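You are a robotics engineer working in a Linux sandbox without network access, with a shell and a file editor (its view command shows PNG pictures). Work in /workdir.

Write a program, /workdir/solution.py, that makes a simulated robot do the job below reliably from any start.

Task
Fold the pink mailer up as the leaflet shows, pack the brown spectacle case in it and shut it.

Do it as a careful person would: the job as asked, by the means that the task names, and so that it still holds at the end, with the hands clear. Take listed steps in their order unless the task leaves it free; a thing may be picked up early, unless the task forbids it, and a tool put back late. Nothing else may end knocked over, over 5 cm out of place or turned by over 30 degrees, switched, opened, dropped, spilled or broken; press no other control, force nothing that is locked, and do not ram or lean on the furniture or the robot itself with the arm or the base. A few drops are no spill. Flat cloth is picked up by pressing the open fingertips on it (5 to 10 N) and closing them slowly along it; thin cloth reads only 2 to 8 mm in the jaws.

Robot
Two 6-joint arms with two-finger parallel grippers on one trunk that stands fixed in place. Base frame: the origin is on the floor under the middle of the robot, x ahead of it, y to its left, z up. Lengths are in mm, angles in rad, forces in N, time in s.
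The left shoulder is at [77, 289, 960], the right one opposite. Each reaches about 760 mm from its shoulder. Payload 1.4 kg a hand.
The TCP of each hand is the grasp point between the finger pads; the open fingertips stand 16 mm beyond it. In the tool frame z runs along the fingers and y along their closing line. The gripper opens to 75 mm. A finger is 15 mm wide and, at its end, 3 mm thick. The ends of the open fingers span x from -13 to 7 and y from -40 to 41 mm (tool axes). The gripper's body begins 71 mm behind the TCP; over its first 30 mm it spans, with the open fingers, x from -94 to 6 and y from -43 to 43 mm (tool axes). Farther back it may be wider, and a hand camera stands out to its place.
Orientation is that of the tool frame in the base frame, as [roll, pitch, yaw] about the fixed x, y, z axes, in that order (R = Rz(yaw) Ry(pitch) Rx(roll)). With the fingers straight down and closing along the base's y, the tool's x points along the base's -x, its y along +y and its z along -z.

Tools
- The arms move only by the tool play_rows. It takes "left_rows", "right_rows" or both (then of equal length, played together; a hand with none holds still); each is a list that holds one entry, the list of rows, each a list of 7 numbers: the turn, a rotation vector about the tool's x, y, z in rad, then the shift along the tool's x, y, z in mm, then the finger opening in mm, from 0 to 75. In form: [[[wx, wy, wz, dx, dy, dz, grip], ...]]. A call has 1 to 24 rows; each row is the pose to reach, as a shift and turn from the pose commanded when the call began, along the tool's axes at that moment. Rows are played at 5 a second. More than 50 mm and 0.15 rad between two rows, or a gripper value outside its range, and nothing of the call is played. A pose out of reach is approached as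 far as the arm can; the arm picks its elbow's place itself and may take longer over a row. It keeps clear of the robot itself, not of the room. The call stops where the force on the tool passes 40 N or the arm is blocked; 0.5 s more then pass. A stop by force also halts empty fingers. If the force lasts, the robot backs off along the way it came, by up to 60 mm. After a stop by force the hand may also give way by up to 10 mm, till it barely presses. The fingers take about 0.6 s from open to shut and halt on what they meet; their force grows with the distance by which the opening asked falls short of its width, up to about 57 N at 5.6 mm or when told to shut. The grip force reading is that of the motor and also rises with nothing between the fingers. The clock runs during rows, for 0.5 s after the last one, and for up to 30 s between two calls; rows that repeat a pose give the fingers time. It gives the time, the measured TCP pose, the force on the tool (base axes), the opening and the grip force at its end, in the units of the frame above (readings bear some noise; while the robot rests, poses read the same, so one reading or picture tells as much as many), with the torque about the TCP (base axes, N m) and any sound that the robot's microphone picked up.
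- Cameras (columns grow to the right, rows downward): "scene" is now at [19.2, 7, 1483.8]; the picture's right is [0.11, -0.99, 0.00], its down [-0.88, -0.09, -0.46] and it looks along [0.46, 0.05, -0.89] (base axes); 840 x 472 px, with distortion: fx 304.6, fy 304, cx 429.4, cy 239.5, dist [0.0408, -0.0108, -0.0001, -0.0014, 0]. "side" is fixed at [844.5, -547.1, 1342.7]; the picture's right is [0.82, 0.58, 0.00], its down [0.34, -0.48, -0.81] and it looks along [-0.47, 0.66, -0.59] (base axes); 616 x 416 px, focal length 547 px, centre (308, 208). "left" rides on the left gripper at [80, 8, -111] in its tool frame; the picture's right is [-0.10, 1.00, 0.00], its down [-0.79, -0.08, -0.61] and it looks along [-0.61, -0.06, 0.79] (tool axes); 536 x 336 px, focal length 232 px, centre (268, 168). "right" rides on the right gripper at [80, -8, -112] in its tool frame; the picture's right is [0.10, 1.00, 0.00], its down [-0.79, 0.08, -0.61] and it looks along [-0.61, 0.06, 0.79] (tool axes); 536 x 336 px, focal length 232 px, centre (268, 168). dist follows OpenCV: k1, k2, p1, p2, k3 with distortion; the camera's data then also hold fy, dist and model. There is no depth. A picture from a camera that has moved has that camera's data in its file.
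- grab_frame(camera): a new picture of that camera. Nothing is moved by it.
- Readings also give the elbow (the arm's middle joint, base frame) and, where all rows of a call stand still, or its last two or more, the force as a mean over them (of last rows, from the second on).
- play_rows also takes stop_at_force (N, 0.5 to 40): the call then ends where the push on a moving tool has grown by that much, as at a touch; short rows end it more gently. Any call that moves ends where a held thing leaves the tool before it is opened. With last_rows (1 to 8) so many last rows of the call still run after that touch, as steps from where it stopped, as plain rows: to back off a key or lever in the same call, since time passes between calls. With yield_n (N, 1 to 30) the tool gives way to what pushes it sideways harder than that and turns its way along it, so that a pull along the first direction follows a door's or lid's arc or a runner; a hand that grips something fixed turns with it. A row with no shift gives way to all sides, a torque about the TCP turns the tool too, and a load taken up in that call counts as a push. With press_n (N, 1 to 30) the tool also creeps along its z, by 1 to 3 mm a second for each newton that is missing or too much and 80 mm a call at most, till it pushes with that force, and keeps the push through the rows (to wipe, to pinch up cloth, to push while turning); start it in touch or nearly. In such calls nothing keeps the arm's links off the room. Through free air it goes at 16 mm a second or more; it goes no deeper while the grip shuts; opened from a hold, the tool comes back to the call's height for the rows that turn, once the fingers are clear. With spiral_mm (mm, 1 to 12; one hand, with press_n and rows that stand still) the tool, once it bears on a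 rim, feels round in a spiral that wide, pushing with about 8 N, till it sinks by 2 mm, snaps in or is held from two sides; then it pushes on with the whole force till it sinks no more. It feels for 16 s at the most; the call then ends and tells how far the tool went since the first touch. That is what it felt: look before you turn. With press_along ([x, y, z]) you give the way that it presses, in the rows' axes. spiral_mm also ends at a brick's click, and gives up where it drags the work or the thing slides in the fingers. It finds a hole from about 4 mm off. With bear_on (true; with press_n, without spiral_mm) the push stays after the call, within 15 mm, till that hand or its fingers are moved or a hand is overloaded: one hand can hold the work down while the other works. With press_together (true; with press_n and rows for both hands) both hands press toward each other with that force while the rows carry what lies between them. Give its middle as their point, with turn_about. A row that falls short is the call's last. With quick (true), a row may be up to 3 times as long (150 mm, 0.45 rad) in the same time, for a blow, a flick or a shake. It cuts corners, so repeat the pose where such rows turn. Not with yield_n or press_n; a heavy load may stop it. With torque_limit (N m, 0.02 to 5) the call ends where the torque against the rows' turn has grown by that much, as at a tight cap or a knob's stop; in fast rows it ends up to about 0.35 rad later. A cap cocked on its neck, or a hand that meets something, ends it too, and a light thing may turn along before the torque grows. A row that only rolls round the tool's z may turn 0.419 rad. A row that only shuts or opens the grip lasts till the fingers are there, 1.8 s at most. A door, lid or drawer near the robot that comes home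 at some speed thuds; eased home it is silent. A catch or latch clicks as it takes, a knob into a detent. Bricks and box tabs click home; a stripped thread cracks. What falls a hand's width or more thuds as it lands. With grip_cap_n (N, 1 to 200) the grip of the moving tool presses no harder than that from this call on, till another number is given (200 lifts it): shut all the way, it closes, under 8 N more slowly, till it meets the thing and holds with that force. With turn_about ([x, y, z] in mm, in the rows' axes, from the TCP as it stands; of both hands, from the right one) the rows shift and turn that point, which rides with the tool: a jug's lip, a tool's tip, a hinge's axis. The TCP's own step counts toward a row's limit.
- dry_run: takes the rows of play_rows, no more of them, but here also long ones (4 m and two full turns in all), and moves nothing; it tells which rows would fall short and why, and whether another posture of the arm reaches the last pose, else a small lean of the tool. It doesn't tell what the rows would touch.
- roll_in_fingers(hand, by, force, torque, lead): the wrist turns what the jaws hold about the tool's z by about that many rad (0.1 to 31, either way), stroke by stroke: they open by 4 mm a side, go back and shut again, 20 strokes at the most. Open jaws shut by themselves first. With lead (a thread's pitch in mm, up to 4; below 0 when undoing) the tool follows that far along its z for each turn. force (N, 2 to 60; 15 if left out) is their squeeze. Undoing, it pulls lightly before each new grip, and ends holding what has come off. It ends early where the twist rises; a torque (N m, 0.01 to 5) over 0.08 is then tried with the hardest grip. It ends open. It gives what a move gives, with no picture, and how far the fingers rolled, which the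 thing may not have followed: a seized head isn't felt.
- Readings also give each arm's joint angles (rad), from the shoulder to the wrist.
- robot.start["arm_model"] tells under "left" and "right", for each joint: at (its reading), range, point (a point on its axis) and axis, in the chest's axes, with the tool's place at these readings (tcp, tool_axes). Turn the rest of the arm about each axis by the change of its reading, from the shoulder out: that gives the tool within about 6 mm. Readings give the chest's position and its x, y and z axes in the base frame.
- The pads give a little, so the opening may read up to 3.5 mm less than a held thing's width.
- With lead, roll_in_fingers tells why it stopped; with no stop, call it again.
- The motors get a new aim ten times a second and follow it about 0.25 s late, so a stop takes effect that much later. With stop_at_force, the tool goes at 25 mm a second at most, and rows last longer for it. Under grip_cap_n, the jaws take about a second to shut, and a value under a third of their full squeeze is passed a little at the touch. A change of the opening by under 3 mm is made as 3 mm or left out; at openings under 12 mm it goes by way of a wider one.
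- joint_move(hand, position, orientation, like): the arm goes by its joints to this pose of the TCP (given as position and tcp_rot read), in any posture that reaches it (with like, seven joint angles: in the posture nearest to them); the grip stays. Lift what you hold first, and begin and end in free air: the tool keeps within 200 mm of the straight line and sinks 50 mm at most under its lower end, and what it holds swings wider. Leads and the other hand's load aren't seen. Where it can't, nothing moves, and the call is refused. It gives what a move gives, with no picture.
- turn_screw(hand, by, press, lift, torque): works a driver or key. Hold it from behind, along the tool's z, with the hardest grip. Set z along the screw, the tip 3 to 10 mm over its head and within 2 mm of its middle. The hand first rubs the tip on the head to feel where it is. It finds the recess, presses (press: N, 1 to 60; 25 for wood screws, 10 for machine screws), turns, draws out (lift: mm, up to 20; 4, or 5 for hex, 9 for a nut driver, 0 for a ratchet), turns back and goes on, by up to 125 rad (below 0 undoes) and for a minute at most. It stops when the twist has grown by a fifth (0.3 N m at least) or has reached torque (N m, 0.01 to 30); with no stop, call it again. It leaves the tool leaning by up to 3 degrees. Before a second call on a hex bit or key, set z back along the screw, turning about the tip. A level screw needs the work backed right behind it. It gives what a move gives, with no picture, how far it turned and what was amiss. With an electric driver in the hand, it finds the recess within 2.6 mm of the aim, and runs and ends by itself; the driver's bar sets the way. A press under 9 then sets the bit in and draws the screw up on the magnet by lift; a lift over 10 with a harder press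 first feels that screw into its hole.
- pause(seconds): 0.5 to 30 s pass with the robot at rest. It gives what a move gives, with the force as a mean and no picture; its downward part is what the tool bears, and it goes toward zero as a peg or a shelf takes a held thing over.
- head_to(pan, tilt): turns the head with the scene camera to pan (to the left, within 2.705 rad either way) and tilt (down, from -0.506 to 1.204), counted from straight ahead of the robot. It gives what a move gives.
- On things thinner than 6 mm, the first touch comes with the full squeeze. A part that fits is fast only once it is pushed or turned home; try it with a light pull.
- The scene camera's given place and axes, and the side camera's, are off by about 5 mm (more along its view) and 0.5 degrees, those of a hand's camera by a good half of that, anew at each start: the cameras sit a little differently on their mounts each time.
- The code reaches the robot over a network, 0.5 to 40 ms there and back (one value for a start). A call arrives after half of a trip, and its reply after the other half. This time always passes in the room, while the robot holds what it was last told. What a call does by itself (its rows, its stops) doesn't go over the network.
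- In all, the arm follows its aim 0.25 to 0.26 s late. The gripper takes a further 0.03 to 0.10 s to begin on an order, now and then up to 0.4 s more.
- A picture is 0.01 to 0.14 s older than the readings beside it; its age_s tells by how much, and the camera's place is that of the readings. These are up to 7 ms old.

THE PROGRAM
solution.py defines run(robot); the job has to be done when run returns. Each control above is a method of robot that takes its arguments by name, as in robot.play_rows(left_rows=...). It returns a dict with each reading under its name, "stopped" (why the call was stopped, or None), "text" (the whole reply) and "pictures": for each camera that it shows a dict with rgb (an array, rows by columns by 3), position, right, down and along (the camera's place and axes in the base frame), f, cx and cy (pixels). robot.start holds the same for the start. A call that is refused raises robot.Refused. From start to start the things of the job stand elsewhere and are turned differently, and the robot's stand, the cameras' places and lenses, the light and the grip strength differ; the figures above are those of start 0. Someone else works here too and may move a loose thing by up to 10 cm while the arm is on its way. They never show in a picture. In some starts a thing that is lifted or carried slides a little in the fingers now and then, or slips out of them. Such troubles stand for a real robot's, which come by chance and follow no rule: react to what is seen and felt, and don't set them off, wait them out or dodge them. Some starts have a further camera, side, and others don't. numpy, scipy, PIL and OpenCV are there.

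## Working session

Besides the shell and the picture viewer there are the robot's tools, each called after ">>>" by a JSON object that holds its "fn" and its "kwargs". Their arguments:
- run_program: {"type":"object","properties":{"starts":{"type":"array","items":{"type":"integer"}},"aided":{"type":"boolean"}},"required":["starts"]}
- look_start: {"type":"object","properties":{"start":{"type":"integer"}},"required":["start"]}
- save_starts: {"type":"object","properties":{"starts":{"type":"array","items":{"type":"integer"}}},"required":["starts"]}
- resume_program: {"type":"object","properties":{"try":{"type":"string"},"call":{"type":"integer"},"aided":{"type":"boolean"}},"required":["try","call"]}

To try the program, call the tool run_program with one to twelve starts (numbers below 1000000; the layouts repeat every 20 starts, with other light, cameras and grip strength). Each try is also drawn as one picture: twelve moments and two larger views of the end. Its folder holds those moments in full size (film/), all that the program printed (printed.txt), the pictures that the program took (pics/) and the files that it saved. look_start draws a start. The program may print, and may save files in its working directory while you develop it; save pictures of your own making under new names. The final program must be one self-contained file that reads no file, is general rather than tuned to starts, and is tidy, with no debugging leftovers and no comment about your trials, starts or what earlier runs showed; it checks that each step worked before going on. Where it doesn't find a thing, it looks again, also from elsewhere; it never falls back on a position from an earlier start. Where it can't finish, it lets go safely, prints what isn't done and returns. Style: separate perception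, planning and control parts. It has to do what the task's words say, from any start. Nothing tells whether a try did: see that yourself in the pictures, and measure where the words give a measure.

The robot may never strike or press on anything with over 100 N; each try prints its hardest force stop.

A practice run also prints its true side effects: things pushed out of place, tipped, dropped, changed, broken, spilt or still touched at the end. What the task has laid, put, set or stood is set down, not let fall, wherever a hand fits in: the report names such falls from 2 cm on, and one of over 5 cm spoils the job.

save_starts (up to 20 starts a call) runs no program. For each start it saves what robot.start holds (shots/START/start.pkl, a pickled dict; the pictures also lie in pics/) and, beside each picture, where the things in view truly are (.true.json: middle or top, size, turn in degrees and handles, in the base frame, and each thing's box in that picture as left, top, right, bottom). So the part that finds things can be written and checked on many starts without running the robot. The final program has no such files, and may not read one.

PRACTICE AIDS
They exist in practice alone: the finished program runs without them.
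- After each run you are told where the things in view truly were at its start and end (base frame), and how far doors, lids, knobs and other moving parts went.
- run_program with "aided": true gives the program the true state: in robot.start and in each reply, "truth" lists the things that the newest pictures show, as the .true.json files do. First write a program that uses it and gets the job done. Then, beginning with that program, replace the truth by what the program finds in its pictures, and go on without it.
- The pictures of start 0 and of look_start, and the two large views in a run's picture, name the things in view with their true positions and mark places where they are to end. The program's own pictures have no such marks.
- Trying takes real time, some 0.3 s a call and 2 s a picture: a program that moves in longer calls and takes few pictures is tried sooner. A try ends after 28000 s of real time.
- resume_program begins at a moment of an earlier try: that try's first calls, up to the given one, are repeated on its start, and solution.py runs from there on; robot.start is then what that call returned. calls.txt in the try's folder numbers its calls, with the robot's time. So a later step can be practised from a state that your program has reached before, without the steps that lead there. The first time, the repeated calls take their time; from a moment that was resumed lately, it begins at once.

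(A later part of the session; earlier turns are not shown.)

>>> {"fn": "run_program", "kwargs": {"starts": [20,22,23,26,27,28,35,25], "aided": true}}

```text
start 20: the program ran to its end; ended at 1096 s after 626 calls; force stops 1, the hardest at 44 N; side effects: none; picture: runs/102_start20/film.png
truly, at the start (base frame, mm): pink mailer middle [401.0, 27.0, 741.0], turned -80.0 degrees; brown spectacle case middle [606.0, -123.0, 756.0], turned -175.0 degrees; pink mailer inside top [405.0, 28.0, 743.0], turned -80.0 degrees; pink mailer left front ear middle [301.0, 131.0, 741.0], turned to -0.0 degrees (shut 90.0, open 0.0); pink mailer left outer wall middle [380.0, 149.0, 741.0], turned to -0.0 degrees (shut 90.0, open 0.0); pink mailer left wall top middle [375.0, 178.0, 741.0], turned to 0.0 degrees (shut 90.0, open 0.0); pink mailer left inner wall middle [370.0, 206.0, 741.0], turned to 0.0 degrees (shut 90.0, open 0.0); pink mailer front wall middle [321.0, 13.0, 741.0], turned to 0.0 degrees (shut 90.0, open 0.0); pink mailer left back ear middle [460.0, 159.0, 741.0], turned to 0.0 degrees (shut 90.0, open 0.0); pink mailer back wall middle [482.0, 42.0, 741.0], turned to -0.0 degrees (shut 90.0, open 0.0); pink mailer right front ear middle [342.0, -104.0, 741.0], turned to -0.0 degrees (shut 90.0, open 0.0); pink mailer left lid wing middle [544.0, 160.0, 741.0], turned to 0.0 degrees (shut 90.0, open 0.0); pink mailer right outer wall middle [423.0, -95.0, 741.0], turned to -0.0 degrees (shut 90.0, open 0.0); pink mailer lid middle [561.0, 56.0, 741.0], turned to -0.0 degrees (shut 90.0, open 0.0); pink mailer right wall top middle [428.0, -123.0, 741.0], turned to 0.0 degrees (shut 90.0, open 0.0); pink mailer right back ear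 middle [501.0, -76.0, 741.0], turned to 0.0 degrees (shut 90.0, open 0.0)
truly, at the end (base frame, mm): pink mailer middle [410.0, -44.0, 741.0], turned -75.0 degrees; brown spectacle case middle [608.0, -292.0, 756.0], turned -178.0 degrees; pink mailer inside top [414.0, -43.0, 743.0], turned -75.0 degrees; pink mailer left inner wall middle [373.0, 94.0, 811.0], turned to 11.1 degrees (shut 90.0, open 0.0); pink mailer left lid wing middle [441.0, 74.0, 849.0], turned to -6.2 degrees (shut 90.0, open 0.0); pink mailer tuck flap middle [468.0, -29.0, 924.0], turned to -0.0 degrees (shut 90.0, open 0.0); pink mailer right lid wing middle [493.0, -131.0, 849.0], turned to 1.1 degrees (shut 90.0, open 0.0); pink mailer left wall top middle [375.0, 84.0, 784.0], turned to 7.1 degrees (shut 90.0, open 0.0); pink mailer right wall top middle [434.0, -136.0, 793.0], turned to 75.9 degrees (shut 90.0, open 0.0); pink mailer left front ear middle [354.0, 40.0, 766.0], turned to 88.0 degrees (shut 90.0, open 0.0); pink mailer left outer wall middle [380.0, 67.0, 762.0], turned to 51.4 degrees (shut 90.0, open 0.0); pink mailer lid middle [466.0, -29.0, 847.0], turned to 0.0 degrees (shut 90.0, open 0.0); pink mailer left back ear middle [416.0, 58.0, 766.0], turned to 85.8 degrees (shut 90.0, open 0.0); pink mailer right front ear middle [403.0, -144.0, 766.0], turned to 89.5 degrees (shut 90.0, open 0.0); pink mailer right inner wall middle [433.0, -132.0, 769.0], turned to 103.1 degrees (shut 90.0, open 0.0); pink mailer right outer wall middle [435.0, -139.0, 767.0], turned to 89.6 degrees (shut 90.0, open 0.0)
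truly, parts that move: pink mailer left front ear turns from 90 (shut) to 0 (open) degrees: -0 at the start, -75 to 172 on the way, 88 at the end; pink mailer left outer wall turns from 90 (shut) to 0 (open) degrees: -0 at the start, -4 to 90.5 on the way, 51.4 at the end; pink mailer left wall top turns from 90 (shut) to 0 (open) degrees: 0 at the start, -0.3 to 21.3 on the way, 7.1 at the end; pink mailer left inner wall turns from 90 (shut) to 0 (open) degrees: 0 at the start, -2 to 47.9 on the way, 11.1 at the end; pink mailer front wall turns from 90 (shut) to 0 (open) degrees: 0 at the start, 0 to 160 on the way, 89.3 at the end; pink mailer left back ear turns from 90 (shut) to 0 (open) degrees: 0 at the start, -23.5 to 156 on the way, 85.8 at the end; pink mailer back wall turns from 90 (shut) to 0 (open) degrees: -0 at the start, -0.1 to 145 on the way, 88.8 at the end; pink mailer right front ear turns from 90 (shut) to 0 (open) degrees: -0 at the start, -75 to 157.5 on the way, 89.5 at the end

start 22: the program ran to its end; ended at 1161 s after 672 calls; force stops 0; side effects: none; picture: runs/102_start22/film.png
truly, at the start (base frame, mm): pink mailer middle [283.0, 103.0, 741.0], turned -9.0 degrees; brown spectacle case middle [575.0, -129.0, 756.0], turned -60.0 degrees; pink mailer inside top [284.0, 107.0, 743.0], turned -9.0 degrees; pink mailer lid middle [308.0, 264.0, 741.0], turned to -0.0 degrees (shut 90.0, open 0.0); pink mailer back wall middle [296.0, 185.0, 741.0], turned to -0.0 degrees (shut 90.0, open 0.0); pink mailer right lid wing middle [412.0, 250.0, 741.0], turned to 0.0 degrees (shut 90.0, open 0.0); pink mailer tuck flap middle [320.0, 340.0, 741.0], turned to -0.0 degrees (shut 90.0, open 0.0); pink mailer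 right back ear middle [414.0, 165.0, 741.0], turned to 0.0 degrees (shut 90.0, open 0.0); pink mailer left lid wing middle [204.0, 281.0, 741.0], turned to 0.0 degrees (shut 90.0, open 0.0); pink mailer left back ear middle [177.0, 201.0, 741.0], turned to 0.0 degrees (shut 90.0, open 0.0); pink mailer right outer wall middle [406.0, 85.0, 741.0], turned to -0.0 degrees (shut 90.0, open 0.0); pink mailer right wall top middle [434.0, 80.0, 741.0], turned to 0.0 degrees (shut 90.0, open 0.0); pink mailer left outer wall middle [161.0, 122.0, 741.0], turned to -0.0 degrees (shut 90.0, open 0.0); pink mailer right inner wall middle [462.0, 76.0, 741.0], turned to 0.0 degrees (shut 90.0, open 0.0); pink mailer front wall middle [271.0, 22.0, 741.0], turned to 0.0 degrees (shut 90.0, open 0.0); leaflet middle [582.0, 358.0, 873.0], turned -46.0 degrees
truly, at the end (base frame, mm): pink mailer middle [389.0, -1.0, 741.0], turned -87.0 degrees; brown spectacle case middle [409.0, 6.0, 759.0], turned 87.0 degrees; pink mailer inside top [393.0, -1.0, 743.0], turned -87.0 degrees; pink mailer right wall top middle [394.0, -96.0, 793.0], turned to 80.8 degrees (shut 90.0, open 0.0); pink mailer right front ear middle [362.0, -97.0, 766.0], turned to 89.5 degrees (shut 90.0, open 0.0); leaflet middle [584.0, 361.0, 873.0], turned -46.0 degrees; pink mailer left wall top middle [385.0, 94.0, 793.0], turned to 89.8 degrees (shut 90.0, open 0.0); pink mailer right outer wall middle [394.0, -99.0, 767.0], turned to 89.5 degrees (shut 90.0, open 0.0); pink mailer left front ear middle [352.0, 93.0, 766.0], turned to 89.5 degrees (shut 90.0, open 0.0); pink mailer right lid wing middle [391.0, -86.0, 778.0], turned to 94.9 degrees (shut 90.0, open 0.0); pink mailer right inner wall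 middle [394.0, -92.0, 769.0], turned to 98.3 degrees (shut 90.0, open 0.0); pink mailer left outer wall middle [384.0, 98.0, 767.0], turned to 89.4 degrees (shut 90.0, open 0.0); pink mailer left lid wing middle [383.0, 85.0, 778.0], turned to 91.4 degrees (shut 90.0, open 0.0); pink mailer left inner wall middle [385.0, 90.0, 768.0], turned to 89.4 degrees (shut 90.0, open 0.0); pink mailer right back ear middle [425.0, -94.0, 765.0], turned to 89.5 degrees (shut 90.0, open 0.0); pink mailer left back ear middle [416.0, 96.0, 765.0], turned to 89.5 degrees (shut 90.0, open 0.0)
truly, parts that move: pink mailer lid turns from 90 (shut) to 0 (open) degrees: -0 at the start, -6.2 to 85.1 on the way, 85.1 at the end; pink mailer back wall turns from 90 (shut) to 0 (open) degrees: -0 at the start, -0.1 to 145.6 on the way, 91.5 at the end; pink mailer right lid wing turns from 90 (shut) to 0 (open) degrees: 0 at the start, 0 to 172 on the way, 94.9 at the end; pink mailer tuck flap turns from 90 (shut) to 0 (open) degrees: -0 at the start, -0.1 to 125.8 on the way, 94.1 at the end; pink mailer right back ear turns from 90 (shut) to 0 (open) degrees: 0 at the start, -9.4 to 157.3 on the way, 89.5 at the end; pink mailer left lid wing turns from 90 (shut) to 0 (open) degrees: 0 at the start, -7 to 172 on the way, 91.4 at the end; pink mailer left back ear turns from 90 (shut) to 0 (open) degrees: 0 at the start, -24.9 to 153.8 on the way, 89.5 at the end; pink mailer right outer wall turns from 90 (shut) to 0 (open) degrees: -0 at the start, -0.1 to 90.6 on the way, 89.5 at the end

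start 23: the program ran to its end; ended at 1152 s after 664 calls; force stops 3, the hardest at 49 N; side effects: none; picture: runs/102_start23/film.png
truly, at the start (base frame, mm): pink mailer middle [282.0, 93.0, 741.0], turned -40.0 degrees; brown spectacle case middle [563.0, -41.0, 756.0], turned -128.0 degrees; pink mailer inside top [285.0, 96.0, 743.0], turned -40.0 degrees; pink mailer lid middle [387.0, 217.0, 741.0], turned to -0.0 degrees (shut 90.0, open 0.0); pink mailer tuck flap middle [436.0, 276.0, 741.0], turned to -0.0 degrees (shut 90.0, open 0.0); pink mailer left lid wing middle [307.0, 286.0, 741.0], turned to 0.0 degrees (shut 90.0, open 0.0); pink mailer back wall middle [335.0, 155.0, 741.0], turned to -0.0 degrees (shut 90.0, open 0.0); pink mailer right lid wing middle [468.0, 150.0, 741.0], turned to 0.0 degrees (shut 90.0, open 0.0); pink mailer left back ear middle [242.0, 231.0, 741.0], turned to 0.0 degrees (shut 90.0, open 0.0); pink mailer right back ear middle [426.0, 77.0, 741.0], turned to 0.0 degrees (shut 90.0, open 0.0); leaflet middle [626.0, 327.0, 873.0], turned -38.0 degrees; pink mailer left outer wall middle [187.0, 172.0, 741.0], turned to -0.0 degrees (shut 90.0, open 0.0); pink mailer left wall top middle [165.0, 191.0, 741.0], turned to 0.0 degrees (shut 90.0, open 0.0); pink mailer right outer wall middle [377.0, 13.0, 741.0], turned to -0.0 degrees (shut 90.0, open 0.0); pink mailer left inner wall middle [143.0, 209.0, 741.0], turned to 0.0 degrees (shut 90.0, open 0.0); pink mailer right wall top middle [399.0, -6.0, 741.0], turned to 0.0 degrees (shut 90.0, open 0.0)
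truly, at the end (base frame, mm): pink mailer middle [425.0, -35.0, 741.0], turned -73.0 degrees; brown spectacle case middle [621.0, -301.0, 756.0], turned -179.0 degrees; pink mailer inside top [429.0, -33.0, 743.0], turned -73.0 degrees; pink mailer left inner wall middle [383.0, 100.0, 811.0], turned to 12.4 degrees (shut 90.0, open 0.0); pink mailer left lid wing middle [452.0, 84.0, 849.0], turned to -6.5 degrees (shut 90.0, open 0.0); pink mailer right lid wing middle [513.0, -118.0, 849.0], turned to 1.1 degrees (shut 90.0, open 0.0); pink mailer tuck flap middle [484.0, -17.0, 924.0], turned to 0.0 degrees (shut 90.0, open 0.0); pink mailer left wall top middle [386.0, 91.0, 784.0], turned to 9.6 degrees (shut 90.0, open 0.0); pink mailer right wall top middle [454.0, -125.0, 793.0], turned to 79.1 degrees (shut 90.0, open 0.0); pink mailer left front ear middle [366.0, 47.0, 766.0], turned to 87.6 degrees (shut 90.0, open 0.0); pink mailer left outer wall middle [391.0, 75.0, 762.0], turned to 51.1 degrees (shut 90.0, open 0.0); pink mailer left back ear middle [427.0, 68.0, 766.0], turned to 85.6 degrees (shut 90.0, open 0.0); pink mailer lid middle [482.0, -17.0, 847.0], turned to -0.1 degrees (shut 90.0, open 0.0); pink mailer right front ear middle [423.0, -135.0, 766.0], turned to 89.5 degrees (shut 90.0, open 0.0); pink mailer right inner wall middle [453.0, -122.0, 769.0], turned to 100.0 degrees (shut 90.0, open 0.0); pink mailer right outer wall middle [455.0, -129.0, 767.0], turned to 89.5 degrees (shut 90.0, open 0.0)
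truly, parts that move: pink mailer lid turns from 90 (shut) to 0 (open) degrees: -0 at the start, -5.8 to 3.3 on the way, -0.1 at the end; pink mailer tuck flap turns from 90 (shut) to 0 (open) degrees: -0 at the start, -0 to 0.1 on the way, 0 at the end; pink mailer left lid wing turns from 90 (shut) to 0 (open) degrees: 0 at the start, -17.3 to 14 on the way, -6.5 at the end; pink mailer back wall turns from 90 (shut) to 0 (open) degrees: -0 at the start, -0 to 145.3 on the way, 88.7 at the end; pink mailer right lid wing turns from 90 (shut) to 0 (open) degrees: 0 at the start, 0 to 1.4 on the way, 1.1 at the end; pink mailer left back ear turns from 90 (shut) to 0 (open) degrees: 0 at the start, -23.8 to 159.7 on the way, 85.6 at the end; pink mailer right back ear turns from 90 (shut) to 0 (open) degrees: 0 at the start, -8.6 to 153.9 on the way, 89.5 at the end; pink mailer left outer wall turns from 90 (shut) to 0 (open) degrees: -0 at the start, -5.7 to 90.5 on the way, 51.1 at the end

start 26: the program ran to its end; ended at 1258 s after 717 calls; force stops 0; side effects: none; picture: runs/102_start26/film.png
truly, at the start (base frame, mm): pink mailer middle [375.0, 155.0, 741.0], turned -53.0 degrees; brown spectacle case middle [625.0, 82.0, 756.0], turned -34.0 degrees; pink mailer inside top [379.0, 157.0, 743.0], turned -53.0 degrees; pink mailer left outer wall middle [301.0, 254.0, 741.0], turned to -0.0 degrees (shut 90.0, open 0.0); pink mailer left wall top middle [283.0, 277.0, 741.0], turned to 0.0 degrees (shut 90.0, open 0.0); pink mailer left front ear middle [239.0, 202.0, 741.0], turned to -0.0 degrees (shut 90.0, open 0.0); pink mailer left back ear middle [368.0, 299.0, 741.0], turned to 0.0 degrees (shut 90.0, open 0.0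); pink mailer left inner wall middle [266.0, 300.0, 741.0], turned to 0.0 degrees (shut 90.0, open 0.0); pink mailer front wall middle [310.0, 106.0, 741.0], turned to 0.0 degrees (shut 90.0, open 0.0); pink mailer back wall middle [441.0, 204.0, 741.0], turned to -0.0 degrees (shut 90.0, open 0.0); pink mailer right front ear middle [383.0, 11.0, 741.0], turned to -0.0 degrees (shut 90.0, open 0.0); pink mailer left lid wing middle [443.0, 338.0, 741.0], turned to 0.0 degrees (shut 90.0, open 0.0); pink mailer lid middle [505.0, 253.0, 741.0], turned to -0.0 degrees (shut 90.0, open 0.0); pink mailer right outer wall middle [450.0, 56.0, 741.0], turned to -0.0 degrees (shut 90.0, open 0.0); pink mailer right wall top middle [467.0, 33.0, 741.0], turned to 0.0 degrees (shut 90.0, open 0.0); pink mailer right inner wall middle [484.0, 10.0, 741.0], turned to 0.0 degrees (shut 90.0, open 0.0)
truly, at the end (base frame, mm): pink mailer middle [388.0, 55.0, 741.0], turned -86.0 degrees; brown spectacle case middle [398.0, 57.0, 759.0], turned 94.0 degrees; pink mailer inside top [392.0, 55.0, 743.0], turned -86.0 degrees; pink mailer left wall top middle [382.0, 150.0, 793.0], turned to 87.5 degrees (shut 90.0, open 0.0); pink mailer left front ear middle [349.0, 148.0, 766.0], turned to 89.5 degrees (shut 90.0, open 0.0); pink mailer left outer wall middle [381.0, 153.0, 767.0], turned to 89.4 degrees (shut 90.0, open 0.0); pink mailer left inner wall middle [382.0, 146.0, 768.0], turned to 91.7 degrees (shut 90.0, open 0.0); pink mailer left lid wing middle [382.0, 141.0, 772.0], turned to 93.5 degrees (shut 90.0, open 0.0); pink mailer left back ear middle [413.0, 152.0, 765.0], turned to 89.5 degrees (shut 90.0, open 0.0); pink mailer lid middle [389.0, 55.0, 790.0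], turned to 91.0 degrees (shut 90.0, open 0.0); pink mailer front wall middle [332.0, 51.0, 767.0], turned to 89.1 degrees (shut 90.0, open 0.0); pink mailer tuck flap middle [335.0, 51.0, 766.0], turned to 88.5 degrees (shut 90.0, open 0.0); pink mailer right wall top middle [395.0, -40.0, 793.0], turned to 81.3 degrees (shut 90.0, open 0.0); pink mailer right front ear middle [363.0, -42.0, 766.0], turned to 89.5 degrees (shut 90.0, open 0.0); pink mailer right outer wall middle [396.0, -43.0, 767.0], turned to 89.5 degrees (shut 90.0, open 0.0); pink mailer back wall middle [444.0, 59.0, 767.0], turned to 91.4 degrees (shut 90.0, open 0.0)
truly, parts that move: pink mailer left outer wall turns from 90 (shut) to 0 (open) degrees: -0 at the start, -1.9 to 90.5 on the way, 89.4 at the end; pink mailer left wall top turns from 90 (shut) to 0 (open) degrees: 0 at the start, 0 to 99.1 on the way, 87.5 at the end; pink mailer left front ear turns from 90 (shut) to 0 (open) degrees: -0 at the start, -75.3 to 172 on the way, 89.5 at the end; pink mailer left back ear turns from 90 (shut) to 0 (open) degrees: 0 at the start, -23.5 to 156.7 on the way, 89.5 at the end; pink mailer left inner wall turns from 90 (shut) to 0 (open) degrees: 0 at the start, -2.2 to 108.3 on the way, 91.7 at the end; pink mailer front wall turns from 90 (shut) to 0 (open) degrees: 0 at the start, 0 to 160.1 on the way, 89.1 at the end; pink mailer back wall turns from 90 (shut) to 0 (open) degrees: -0 at the start, -0.1 to 145.1 on the way, 91.4 at the end; pink mailer right front ear turns from 90 (shut) to 0 (open) degrees: -0 at the start, -75.3 to 158.7 on the way, 89.5 at the end

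start 27: the program ran to its end; ended at 1208 s after 697 calls; force stops 0; side effects: none; picture: runs/102_start27/film.png
truly, at the start (base frame, mm): pink mailer middle [417.0, -6.0, 741.0], turned -12.0 degrees; brown spectacle case middle [655.0, -174.0, 756.0], turned -77.0 degrees; pink mailer inside top [418.0, -2.0, 743.0], turned -12.0 degrees; pink mailer left back ear middle [317.0, 98.0, 741.0], turned to 0.0 degrees (shut 90.0, open 0.0); pink mailer left lid wing middle [348.0, 176.0, 741.0], turned to 0.0 degrees (shut 90.0, open 0.0); pink mailer left front ear middle [284.0, -60.0, 741.0], turned to -0.0 degrees (shut 90.0, open 0.0); pink mailer left outer wall middle [296.0, 20.0, 741.0], turned to -0.0 degrees (shut 90.0, open 0.0); pink mailer left wall top middle [268.0, 26.0, 741.0], turned to 0.0 degrees (shut 90.0, open 0.0); pink mailer left inner wall middle [240.0, 32.0, 741.0], turned to 0.0 degrees (shut 90.0, open 0.0); pink mailer back wall middle [434.0, 75.0, 741.0], turned to -0.0 degrees (shut 90.0, open 0.0); pink mailer front wall middle [400.0, -86.0, 741.0], turned to 0.0 degrees (shut 90.0, open 0.0); pink mailer lid middle [451.0, 153.0, 741.0], turned to -0.0 degrees (shut 90.0, open 0.0); pink mailer tuck flap middle [467.0, 228.0, 741.0], turned to -0.0 degrees (shut 90.0, open 0.0); pink mailer right front ear middle [518.0, -109.0, 741.0], turned to -0.0 degrees (shut 90.0, open 0.0); pink mailer right lid wing middle [554.0, 133.0, 741.0], turned to 0.0 degrees (shut 90.0, open 0.0); pink mailer right back ear middle [551.0, 48.0, 741.0], turned to 0.0 degrees (shut 90.0, open 0.0)
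truly, at the end (base frame, mm): pink mailer middle [407.0, -11.0, 741.0], turned -89.0 degrees; brown spectacle case middle [421.0, -9.0, 759.0], turned 87.0 degrees; pink mailer inside top [411.0, -10.0, 743.0], turned -89.0 degrees; pink mailer left wall top middle [405.0, 85.0, 793.0], turned to 89.1 degrees (shut 90.0, open 0.0); pink mailer right wall top middle [409.0, -106.0, 793.0], turned to 79.2 degrees (shut 90.0, open 0.0); pink mailer right front ear middle [377.0, -106.0, 766.0], turned to 89.5 degrees (shut 90.0, open 0.0); pink mailer left front ear middle [373.0, 84.0, 766.0], turned to 89.5 degrees (shut 90.0, open 0.0); pink mailer left outer wall middle [405.0, 88.0, 767.0], turned to 89.4 degrees (shut 90.0, open 0.0); pink mailer right outer wall middle [409.0, -109.0, 767.0], turned to 89.6 degrees (shut 90.0, open 0.0); pink mailer right lid wing middle [407.0, -97.0, 778.0], turned to 90.8 degrees (shut 90.0, open 0.0); pink mailer left lid wing middle [403.0, 76.0, 778.0], turned to 91.8 degrees (shut 90.0, open 0.0); pink mailer right inner wall middle [409.0, -102.0, 769.0], turned to 99.9 degrees (shut 90.0, open 0.0); pink mailer left inner wall middle [405.0, 81.0, 768.0], turned to 90.0 degrees (shut 90.0, open 0.0); pink mailer left back ear middle [436.0, 85.0, 765.0], turned to 89.5 degrees (shut 90.0, open 0.0); pink mailer right back ear middle [441.0, -105.0, 765.0], turned to 89.5 degrees (shut 90.0, open 0.0); leaflet middle [663.0, 300.0, 873.0], turned -36.0 degrees
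truly, parts that move: pink mailer left back ear turns from 90 (shut) to 0 (open) degrees: 0 at the start, -22.7 to 158.9 on the way, 89.5 at the end; pink mailer left lid wing turns from 90 (shut) to 0 (open) degrees: 0 at the start, -19.7 to 172 on the way, 91.8 at the end; pink mailer left front ear turns from 90 (shut) to 0 (open) degrees: -0 at the start, -74.8 to 172 on the way, 89.5 at the end; pink mailer left outer wall turns from 90 (shut) to 0 (open) degrees: -0 at the start, -1.7 to 90.5 on the way, 89.4 at the end; pink mailer left wall top turns from 90 (shut) to 0 (open) degrees: 0 at the start, -0.6 to 101.7 on the way, 89.1 at the end; pink mailer left inner wall turns from 90 (shut) to 0 (open) degrees: 0 at the start, -1.5 to 108 on the way, 90 at the end; pink mailer back wall turns from 90 (shut) to 0 (open) degrees: -0 at the start, -0.2 to 144.7 on the way, 91.5 at the end; pink mailer front wall turns from 90 (shut) to 0 (open) degrees: 0 at the start, -0.1 to 159.8 on the way, 89.4 at the end

start 28: the program ran to its end; ended at 1300 s after 739 calls; force stops 0; side effects: none; picture: runs/102_start28/film.png
truly, at the start (base frame, mm): pink mailer middle [395.0, 85.0, 741.0], turned -23.0 degrees; brown spectacle case middle [653.0, 0.0, 756.0], turned 94.0 degrees; pink mailer inside top [396.0, 89.0, 743.0], turned -23.0 degrees; pink mailer front wall middle [363.0, 10.0, 741.0], turned to 0.0 degrees (shut 90.0, open 0.0); pink mailer left back ear middle [315.0, 206.0, 741.0], turned to 0.0 degrees (shut 90.0, open 0.0); pink mailer left outer wall middle [280.0, 133.0, 741.0], turned to -0.0 degrees (shut 90.0, open 0.0); pink mailer left wall top middle [253.0, 144.0, 741.0], turned to 0.0 degrees (shut 90.0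, open 0.0); pink mailer left inner wall middle [227.0, 155.0, 741.0], turned to 0.0 degrees (shut 90.0, open 0.0); pink mailer left front ear middle [253.0, 57.0, 741.0], turned to -0.0 degrees (shut 90.0, open 0.0); pink mailer right front ear middle [474.0, -35.0, 741.0], turned to -0.0 degrees (shut 90.0, open 0.0); pink mailer left lid wing middle [360.0, 277.0, 741.0], turned to 0.0 degrees (shut 90.0, open 0.0); pink mailer back wall middle [426.0, 161.0, 741.0], turned to -0.0 degrees (shut 90.0, open 0.0); pink mailer lid middle [457.0, 235.0, 741.0], turned to -0.0 degrees (shut 90.0, open 0.0); pink mailer right outer wall middle [509.0, 37.0, 741.0], turned to -0.0 degrees (shut 90.0, open 0.0); pink mailer right wall top middle [536.0, 26.0, 741.0], turned to 0.0 degrees (shut 90.0, open 0.0); pink mailer right inner wall middle [562.0, 15.0, 741.0], turned to 0.0 degrees (shut 90.0, open 0.0)
truly, at the end (base frame, mm): pink mailer middle [397.0, -11.0, 741.0], turned -80.0 degrees; brown spectacle case middle [414.0, 2.0, 759.0], turned -86.0 degrees; pink mailer inside top [401.0, -10.0, 743.0], turned -80.0 degrees; pink mailer left lid wing middle [398.0, 77.0, 837.0], turned to 92.5 degrees (shut 90.0, open 0.0); pink mailer tuck flap middle [388.0, -13.0, 890.0], turned to 75.7 degrees (shut 90.0, open 0.0); pink mailer right lid wing middle [429.0, -92.0, 837.0], turned to 93.6 degrees (shut 90.0, open 0.0); pink mailer left wall top middle [380.0, 83.0, 793.0], turned to 90.4 degrees (shut 90.0, open 0.0); pink mailer right wall top middle [414.0, -105.0, 793.0], turned to 78.8 degrees (shut 90.0, open 0.0); pink mailer lid middle [431.0, -5.0, 843.0], turned to 23.1 degrees (shut 90.0, open 0.0); pink mailer left front ear middle [349.0, 77.0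, 766.0], turned to 89.5 degrees (shut 90.0, open 0.0); pink mailer left outer wall middle [379.0, 86.0, 767.0], turned to 89.4 degrees (shut 90.0, open 0.0); pink mailer left inner wall middle [381.0, 79.0, 767.0], turned to 88.8 degrees (shut 90.0, open 0.0); pink mailer right front ear middle [382.0, -110.0, 766.0], turned to 89.5 degrees (shut 90.0, open 0.0); pink mailer right inner wall middle [413.0, -101.0, 769.0], turned to 100.2 degrees (shut 90.0, open 0.0); pink mailer right outer wall middle [414.0, -108.0, 767.0], turned to 89.6 degrees (shut 90.0, open 0.0); pink mailer left back ear middle [411.0, 88.0, 766.0], turned to 89.5 degrees (shut 90.0, open 0.0)
truly, parts that move: pink mailer front wall turns from 90 (shut) to 0 (open) degrees: 0 at the start, -0.1 to 160.5 on the way, 90.2 at the end; pink mailer left back ear turns from 90 (shut) to 0 (open) degrees: 0 at the start, -18.5 to 158 on the way, 89.5 at the end; pink mailer left outer wall turns from 90 (shut) to 0 (open) degrees: -0 at the start, -3.1 to 90.5 on the way, 89.4 at the end; pink mailer left wall top turns from 90 (shut) to 0 (open) degrees: 0 at the start, -0.2 to 103.7 on the way, 90.4 at the end; pink mailer left inner wall turns from 90 (shut) to 0 (open) degrees: 0 at the start, -2.1 to 103.7 on the way, 88.8 at the end; pink mailer left front ear turns from 90 (shut) to 0 (open) degrees: -0 at the start, -76.9 to 163.1 on the way, 89.5 at the end; pink mailer right front ear turns from 90 (shut) to 0 (open) degrees: -0 at the start, -75.8 to 148.6 on the way, 89.5 at the end; pink mailer left lid wing turns from 90 (shut) to 0 (open) degrees: 0 at the start, -12.2 to 172 on the way, 92.5 at the end

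start 35: the program ran to its end; ended at 1158 s after 652 calls; force stops 1, the hardest at 40 N; side effects: none; picture: runs/102_start35/film.png
truly, at the start (base frame, mm): pink mailer middle [379.0, 56.0, 741.0], turned -73.0 degrees; brown spectacle case middle [670.0, -82.0, 756.0], turned 114.0 degrees; pink mailer inside top [382.0, 57.0, 743.0], turned -73.0 degrees; pink mailer right front ear middle [337.0, -82.0, 741.0], turned to -0.0 degrees (shut 90.0, open 0.0); pink mailer left front ear middle [266.0, 147.0, 741.0], turned to -0.0 degrees (shut 90.0, open 0.0); pink mailer left outer wall middle [342.0, 175.0, 741.0], turned to -0.0 degrees (shut 90.0, open 0.0); pink mailer left wall top middle [333.0, 202.0, 741.0], turned to 0.0 degrees (shut 90.0, open 0.0); pink mailer left inner wall middle [325.0, 229.0, 741.0], turned to 0.0 degrees (shut 90.0, open 0.0); pink mailer right wall top middle [424.0, -90.0, 741.0], turned to 0.0 degrees (shut 90.0, open 0.0); pink mailer right outer wall middle [415.0, -62.0, 741.0], turned to -0.0 degrees (shut 90.0, open 0.0); pink mailer right inner wall middle [432.0, -117.0, 741.0], turned to 0.0 degrees (shut 90.0, open 0.0); pink mailer front wall middle [301.0, 32.0, 741.0], turned to 0.0 degrees (shut 90.0, open 0.0); pink mailer left back ear middle [420.0, 194.0, 741.0], turned to 0.0 degrees (shut 90.0, open 0.0); pink mailer right back ear middle [491.0, -34.0, 741.0], turned to 0.0 degrees (shut 90.0, open 0.0); pink mailer back wall middle [457.0, 80.0, 741.0], turned to -0.0 degrees (shut 90.0, open 0.0); pink mailer left lid wing middle [504.0, 205.0, 741.0], turned to 0.0 degrees (shut 90.0, open 0.0)
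truly, at the end (base frame, mm): pink mailer middle [417.0, -27.0, 741.0], turned -71.0 degrees; brown spectacle case middle [619.0, -279.0, 756.0], turned 179.0 degrees; pink mailer inside top [421.0, -26.0, 743.0], turned -71.0 degrees; pink mailer left inner wall middle [371.0, 109.0, 810.0], turned to 14.4 degrees (shut 90.0, open 0.0); pink mailer left lid wing middle [440.0, 92.0, 849.0], turned to -3.4 degrees (shut 90.0, open 0.0); pink mailer tuck flap middle [474.0, -8.0, 924.0], turned to 0.0 degrees (shut 90.0, open 0.0); pink mailer right lid wing middle [506.0, -108.0, 849.0], turned to 1.1 degrees (shut 90.0, open 0.0); pink mailer left wall top middle [374.0, 99.0, 784.0], turned to 3.4 degrees (shut 90.0, open 0.0); pink mailer right wall top middle [448.0, -117.0, 793.0], turned to 83.4 degrees (shut 90.0, open 0.0); pink mailer left front ear middle [356.0, 54.0, 766.0], turned to 86.5 degrees (shut 90.0, open 0.0); pink mailer left outer wall middle [380.0, 82.0, 761.0], turned to 51.1 degrees (shut 90.0, open 0.0); pink mailer lid middle [473.0, -8.0, 847.0], turned to -0.1 degrees (shut 90.0, open 0.0); pink mailer left back ear middle [417.0, 75.0, 766.0], turned to 85.7 degrees (shut 90.0, open 0.0); pink mailer right front ear middle [417.0, -127.0, 766.0], turned to 89.5 degrees (shut 90.0, open 0.0); pink mailer right outer wall middle [449.0, -120.0, 767.0], turned to 89.5 degrees (shut 90.0, open 0.0); pink mailer right inner wall middle [446.0, -113.0, 768.0], turned to 95.8 degrees (shut 90.0, open 0.0)
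truly, parts that move: pink mailer right front ear turns from 90 (shut) to 0 (open) degrees: -0 at the start, -73.8 to 154.5 on the way, 89.5 at the end; pink mailer left front ear turns from 90 (shut) to 0 (open) degrees: -0 at the start, -77.4 to 163.9 on the way, 86.5 at the end; pink mailer left outer wall turns from 90 (shut) to 0 (open) degrees: -0 at the start, -6.2 to 90.5 on the way, 51.1 at the end; pink mailer left wall top turns from 90 (shut) to 0 (open) degrees: 0 at the start, -0.2 to 10.9 on the way, 3.4 at the end; pink mailer left inner wall turns from 90 (shut) to 0 (open) degrees: 0 at the start, -0.5 to 50.4 on the way, 14.4 at the end; pink mailer right wall top turns from 90 (shut) to 0 (open) degrees: 0 at the start, -0.7 to 104.8 on the way, 83.4 at the end; pink mailer right outer wall turns from 90 (shut) to 0 (open) degrees: -0 at the start, -0.1 to 90.5 on the way, 89.5 at the end; pink mailer right inner wall turns from 90 (shut) to 0 (open) degrees: 0 at the start, -3.7 to 108.9 on the way, 95.8 at the end

start 25: the program ran to its end; ended at 1226 s after 700 calls; force stops 1, the hardest at 40 N; side effects: none; picture: runs/102_start25/film.png
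truly, at the start (base frame, mm): pink mailer middle [370.0, 111.0, 741.0], turned -59.0 degrees; brown spectacle case middle [672.0, -19.0, 756.0], turned -26.0 degrees; pink mailer inside top [374.0, 113.0, 743.0], turned -59.0 degrees; pink mailer right front ear middle [362.0, -34.0, 741.0], turned to -0.0 degrees (shut 90.0, open 0.0); pink mailer right wall top middle [448.0, -21.0, 741.0], turned to 0.0 degrees (shut 90.0, open 0.0); pink mailer right inner wall middle [463.0, -45.0, 741.0], turned to 0.0 degrees (shut 90.0, open 0.0); pink mailer right outer wall middle [434.0, 4.0, 741.0], turned to -0.0 degrees (shut 90.0, open 0.0); pink mailer front wall middle [300.0, 69.0, 741.0], turned to 0.0 degrees (shut 90.0, open 0.0); pink mailer left outer wall middle [307.0, 217.0, 741.0], turned to -0.0 degrees (shut 90.0, open 0.0); pink mailer left front ear middle [240.0, 172.0, 741.0], turned to -0.0 degrees (shut 90.0, open 0.0); pink mailer left wall top middle [292.0, 242.0, 741.0], turned to 0.0 degrees (shut 90.0, open 0.0); pink mailer left inner wall middle [278.0, 266.0, 741.0], turned to 0.0 degrees (shut 90.0, open 0.0); pink mailer left back ear middle [379.0, 255.0, 741.0], turned to 0.0 degrees (shut 90.0, open 0.0); pink mailer right back ear middle [501.0, 49.0, 741.0], turned to 0.0 degrees (shut 90.0, open 0.0); pink mailer back wall middle [441.0, 152.0, 741.0], turned to -0.0 degrees (shut 90.0, open 0.0); pink mailer left lid wing middle [458.0, 285.0, 741.0], turned to 0.0 degrees (shut 90.0, open 0.0)
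truly, at the end (base frame, mm): pink mailer middle [427.0, 34.0, 741.0], turned -86.0 degrees; brown spectacle case middle [427.0, 41.0, 759.0], turned 96.0 degrees; pink mailer inside top [431.0, 34.0, 743.0], turned -86.0 degrees; pink mailer left wall top middle [420.0, 129.0, 793.0], turned to 87.2 degrees (shut 90.0, open 0.0); pink mailer left front ear middle [388.0, 127.0, 766.0], turned to 89.5 degrees (shut 90.0, open 0.0); pink mailer left outer wall middle [420.0, 133.0, 767.0], turned to 89.4 degrees (shut 90.0, open 0.0); pink mailer left lid wing middle [419.0, 120.0, 777.0], turned to 93.6 degrees (shut 90.0, open 0.0); pink mailer left inner wall middle [421.0, 125.0, 768.0], turned to 91.9 degrees (shut 90.0, open 0.0); pink mailer left back ear middle [451.0, 131.0, 765.0], turned to 89.5 degrees (shut 90.0, open 0.0); pink mailer right wall top middle [433.0, -61.0, 793.0], turned to 80.9 degrees (shut 90.0, open 0.0); pink mailer right front ear middle [401.0, -63.0, 766.0], turned to 89.5 degrees (shut 90.0, open 0.0); pink mailer right outer wall middle [433.0, -64.0, 767.0], turned to 89.5 degrees (shut 90.0, open 0.0); pink mailer right lid wing middle [430.0, -52.0, 777.0], turned to 92.5 degrees (shut 90.0, open 0.0); pink mailer right inner wall middle [433.0, -57.0, 769.0], turned to 98.2 degrees (shut 90.0, open 0.0); pink mailer tuck flap middle [373.0, 30.0, 775.0], turned to 93.4 degrees (shut 90.0, open 0.0); pink mailer lid middle [427.0, 34.0, 795.0], turned to 85.9 degrees (shut 90.0, open 0.0)
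truly, parts that move: pink mailer right front ear turns from 90 (shut) to 0 (open) degrees: -0 at the start, -72.1 to 152.5 on the way, 89.5 at the end; pink mailer right wall top turns from 90 (shut) to 0 (open) degrees: 0 at the start, -0.5 to 96.8 on the way, 80.9 at the end; pink mailer right inner wall turns from 90 (shut) to 0 (open) degrees: 0 at the start, -2.1 to 111 on the way, 98.2 at the end; pink mailer right outer wall turns from 90 (shut) to 0 (open) degrees: -0 at the start, -0.1 to 90.6 on the way, 89.5 at the end; pink mailer front wall turns from 90 (shut) to 0 (open) degrees: 0 at the start, 0 to 159.9 on the way, 89.2 at the end; pink mailer left outer wall turns from 90 (shut) to 0 (open) degrees: -0 at the start, -5.2 to 90.5 on the way, 89.4 at the end; pink mailer left front ear turns from 90 (shut) to 0 (open) degrees: -0 at the start, -75.1 to 165.6 on the way, 89.5 at the end; pink mailer left wall top turns from 90 (shut) to 0 (open) degrees: 0 at the start, -0.1 to 101.3 on the way, 87.2 at the end
```

```bash
cd /workdir; ./brief 100 | grep -v '~~' | cut -c1-140
```

```text
=== /workdir/runs/100*grep: /workdir/runs/100*/out.txt: No such file or directory
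```

```bash
cd /workdir; ls runs | tail -12; cat brief; wc -l src/*.py
```

```text
099_start26
099_start27
099_start28
099_start35
102_start20
102_start22
102_start23
102_start25
102_start26
102_start27
102_start28
102_start35
#!/bin/sh
# brief RUN : one line per step
for d in /workdir/runs/$1*; do echo "=== $d"; grep -h '~~\|^LOOK\|^>>\|TROUBLE\|^case\|^packed\|^calib\|^[a-z_]*: \|!!' $d/out.txt | python3 -c "
import sys,re
old={};pre=''
for l in sys.stdin:
    l=l.rstrip()
    if l.startswith('>>'): pre+=l[3:]+' ';continue
    if l.startswith('LOOK'):
        A=dict(re.findall(r'(\w+)=(-?\d+)',l));ch=' '.join(f'{k}={v}' for k,v in {**{k:'0' for k in old},**A}.items() if abs(int(v)-int(old.get(k,0)))>2);old=A
        m=re.match(r'LOOK(\d+) call (\d+) t(\d+) at (\S+) moved (\[.*?\]) vs (\[.*?\]) (\S+)',l);c=re.search(r'case.*',l)
        sq=lambda s:re.sub(r'[ .]+',' ',s).replace('[ ','[').replace(' ]',']').replace('-0','0')
        print(f'{m[1]}@{m[2]} {pre}{m[4]} {sq(m[5])} {ch}',('vs'+m[6]) if max(abs(float(x)) for x in m[6][1:-1].split())>3 else '',m[7] if float(m[7])<.7 else '',l[l.index('ERR'):] if re.search(r'ERR \S',l) else '');pre=''
    else: print('   ',re.sub(r'the commanded pose is now the measured one|approached as far as the arm can','',l.strip())[:150])
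"; tail -3 $d/printed.txt 2>/dev/null; done
    78 src/chk.py
   112 src/dbg.py
    10 src/dbg_run.py
    54 src/dry.py
     2 src/lib.py
    92 src/p1_maths.py
   160 src/p2_model.py
   111 src/p3_arm.py
   505 src/p4_vision.py
   235 src/p5_control.py
   557 src/p6_plan.py
   179 src/p7_job.py
   432 src/p8_steps.py
    92 src/p9_main.py
     1 src/x_a.py
     5 src/x_b.py
    24 src/x_cal.py
  2649 total
```

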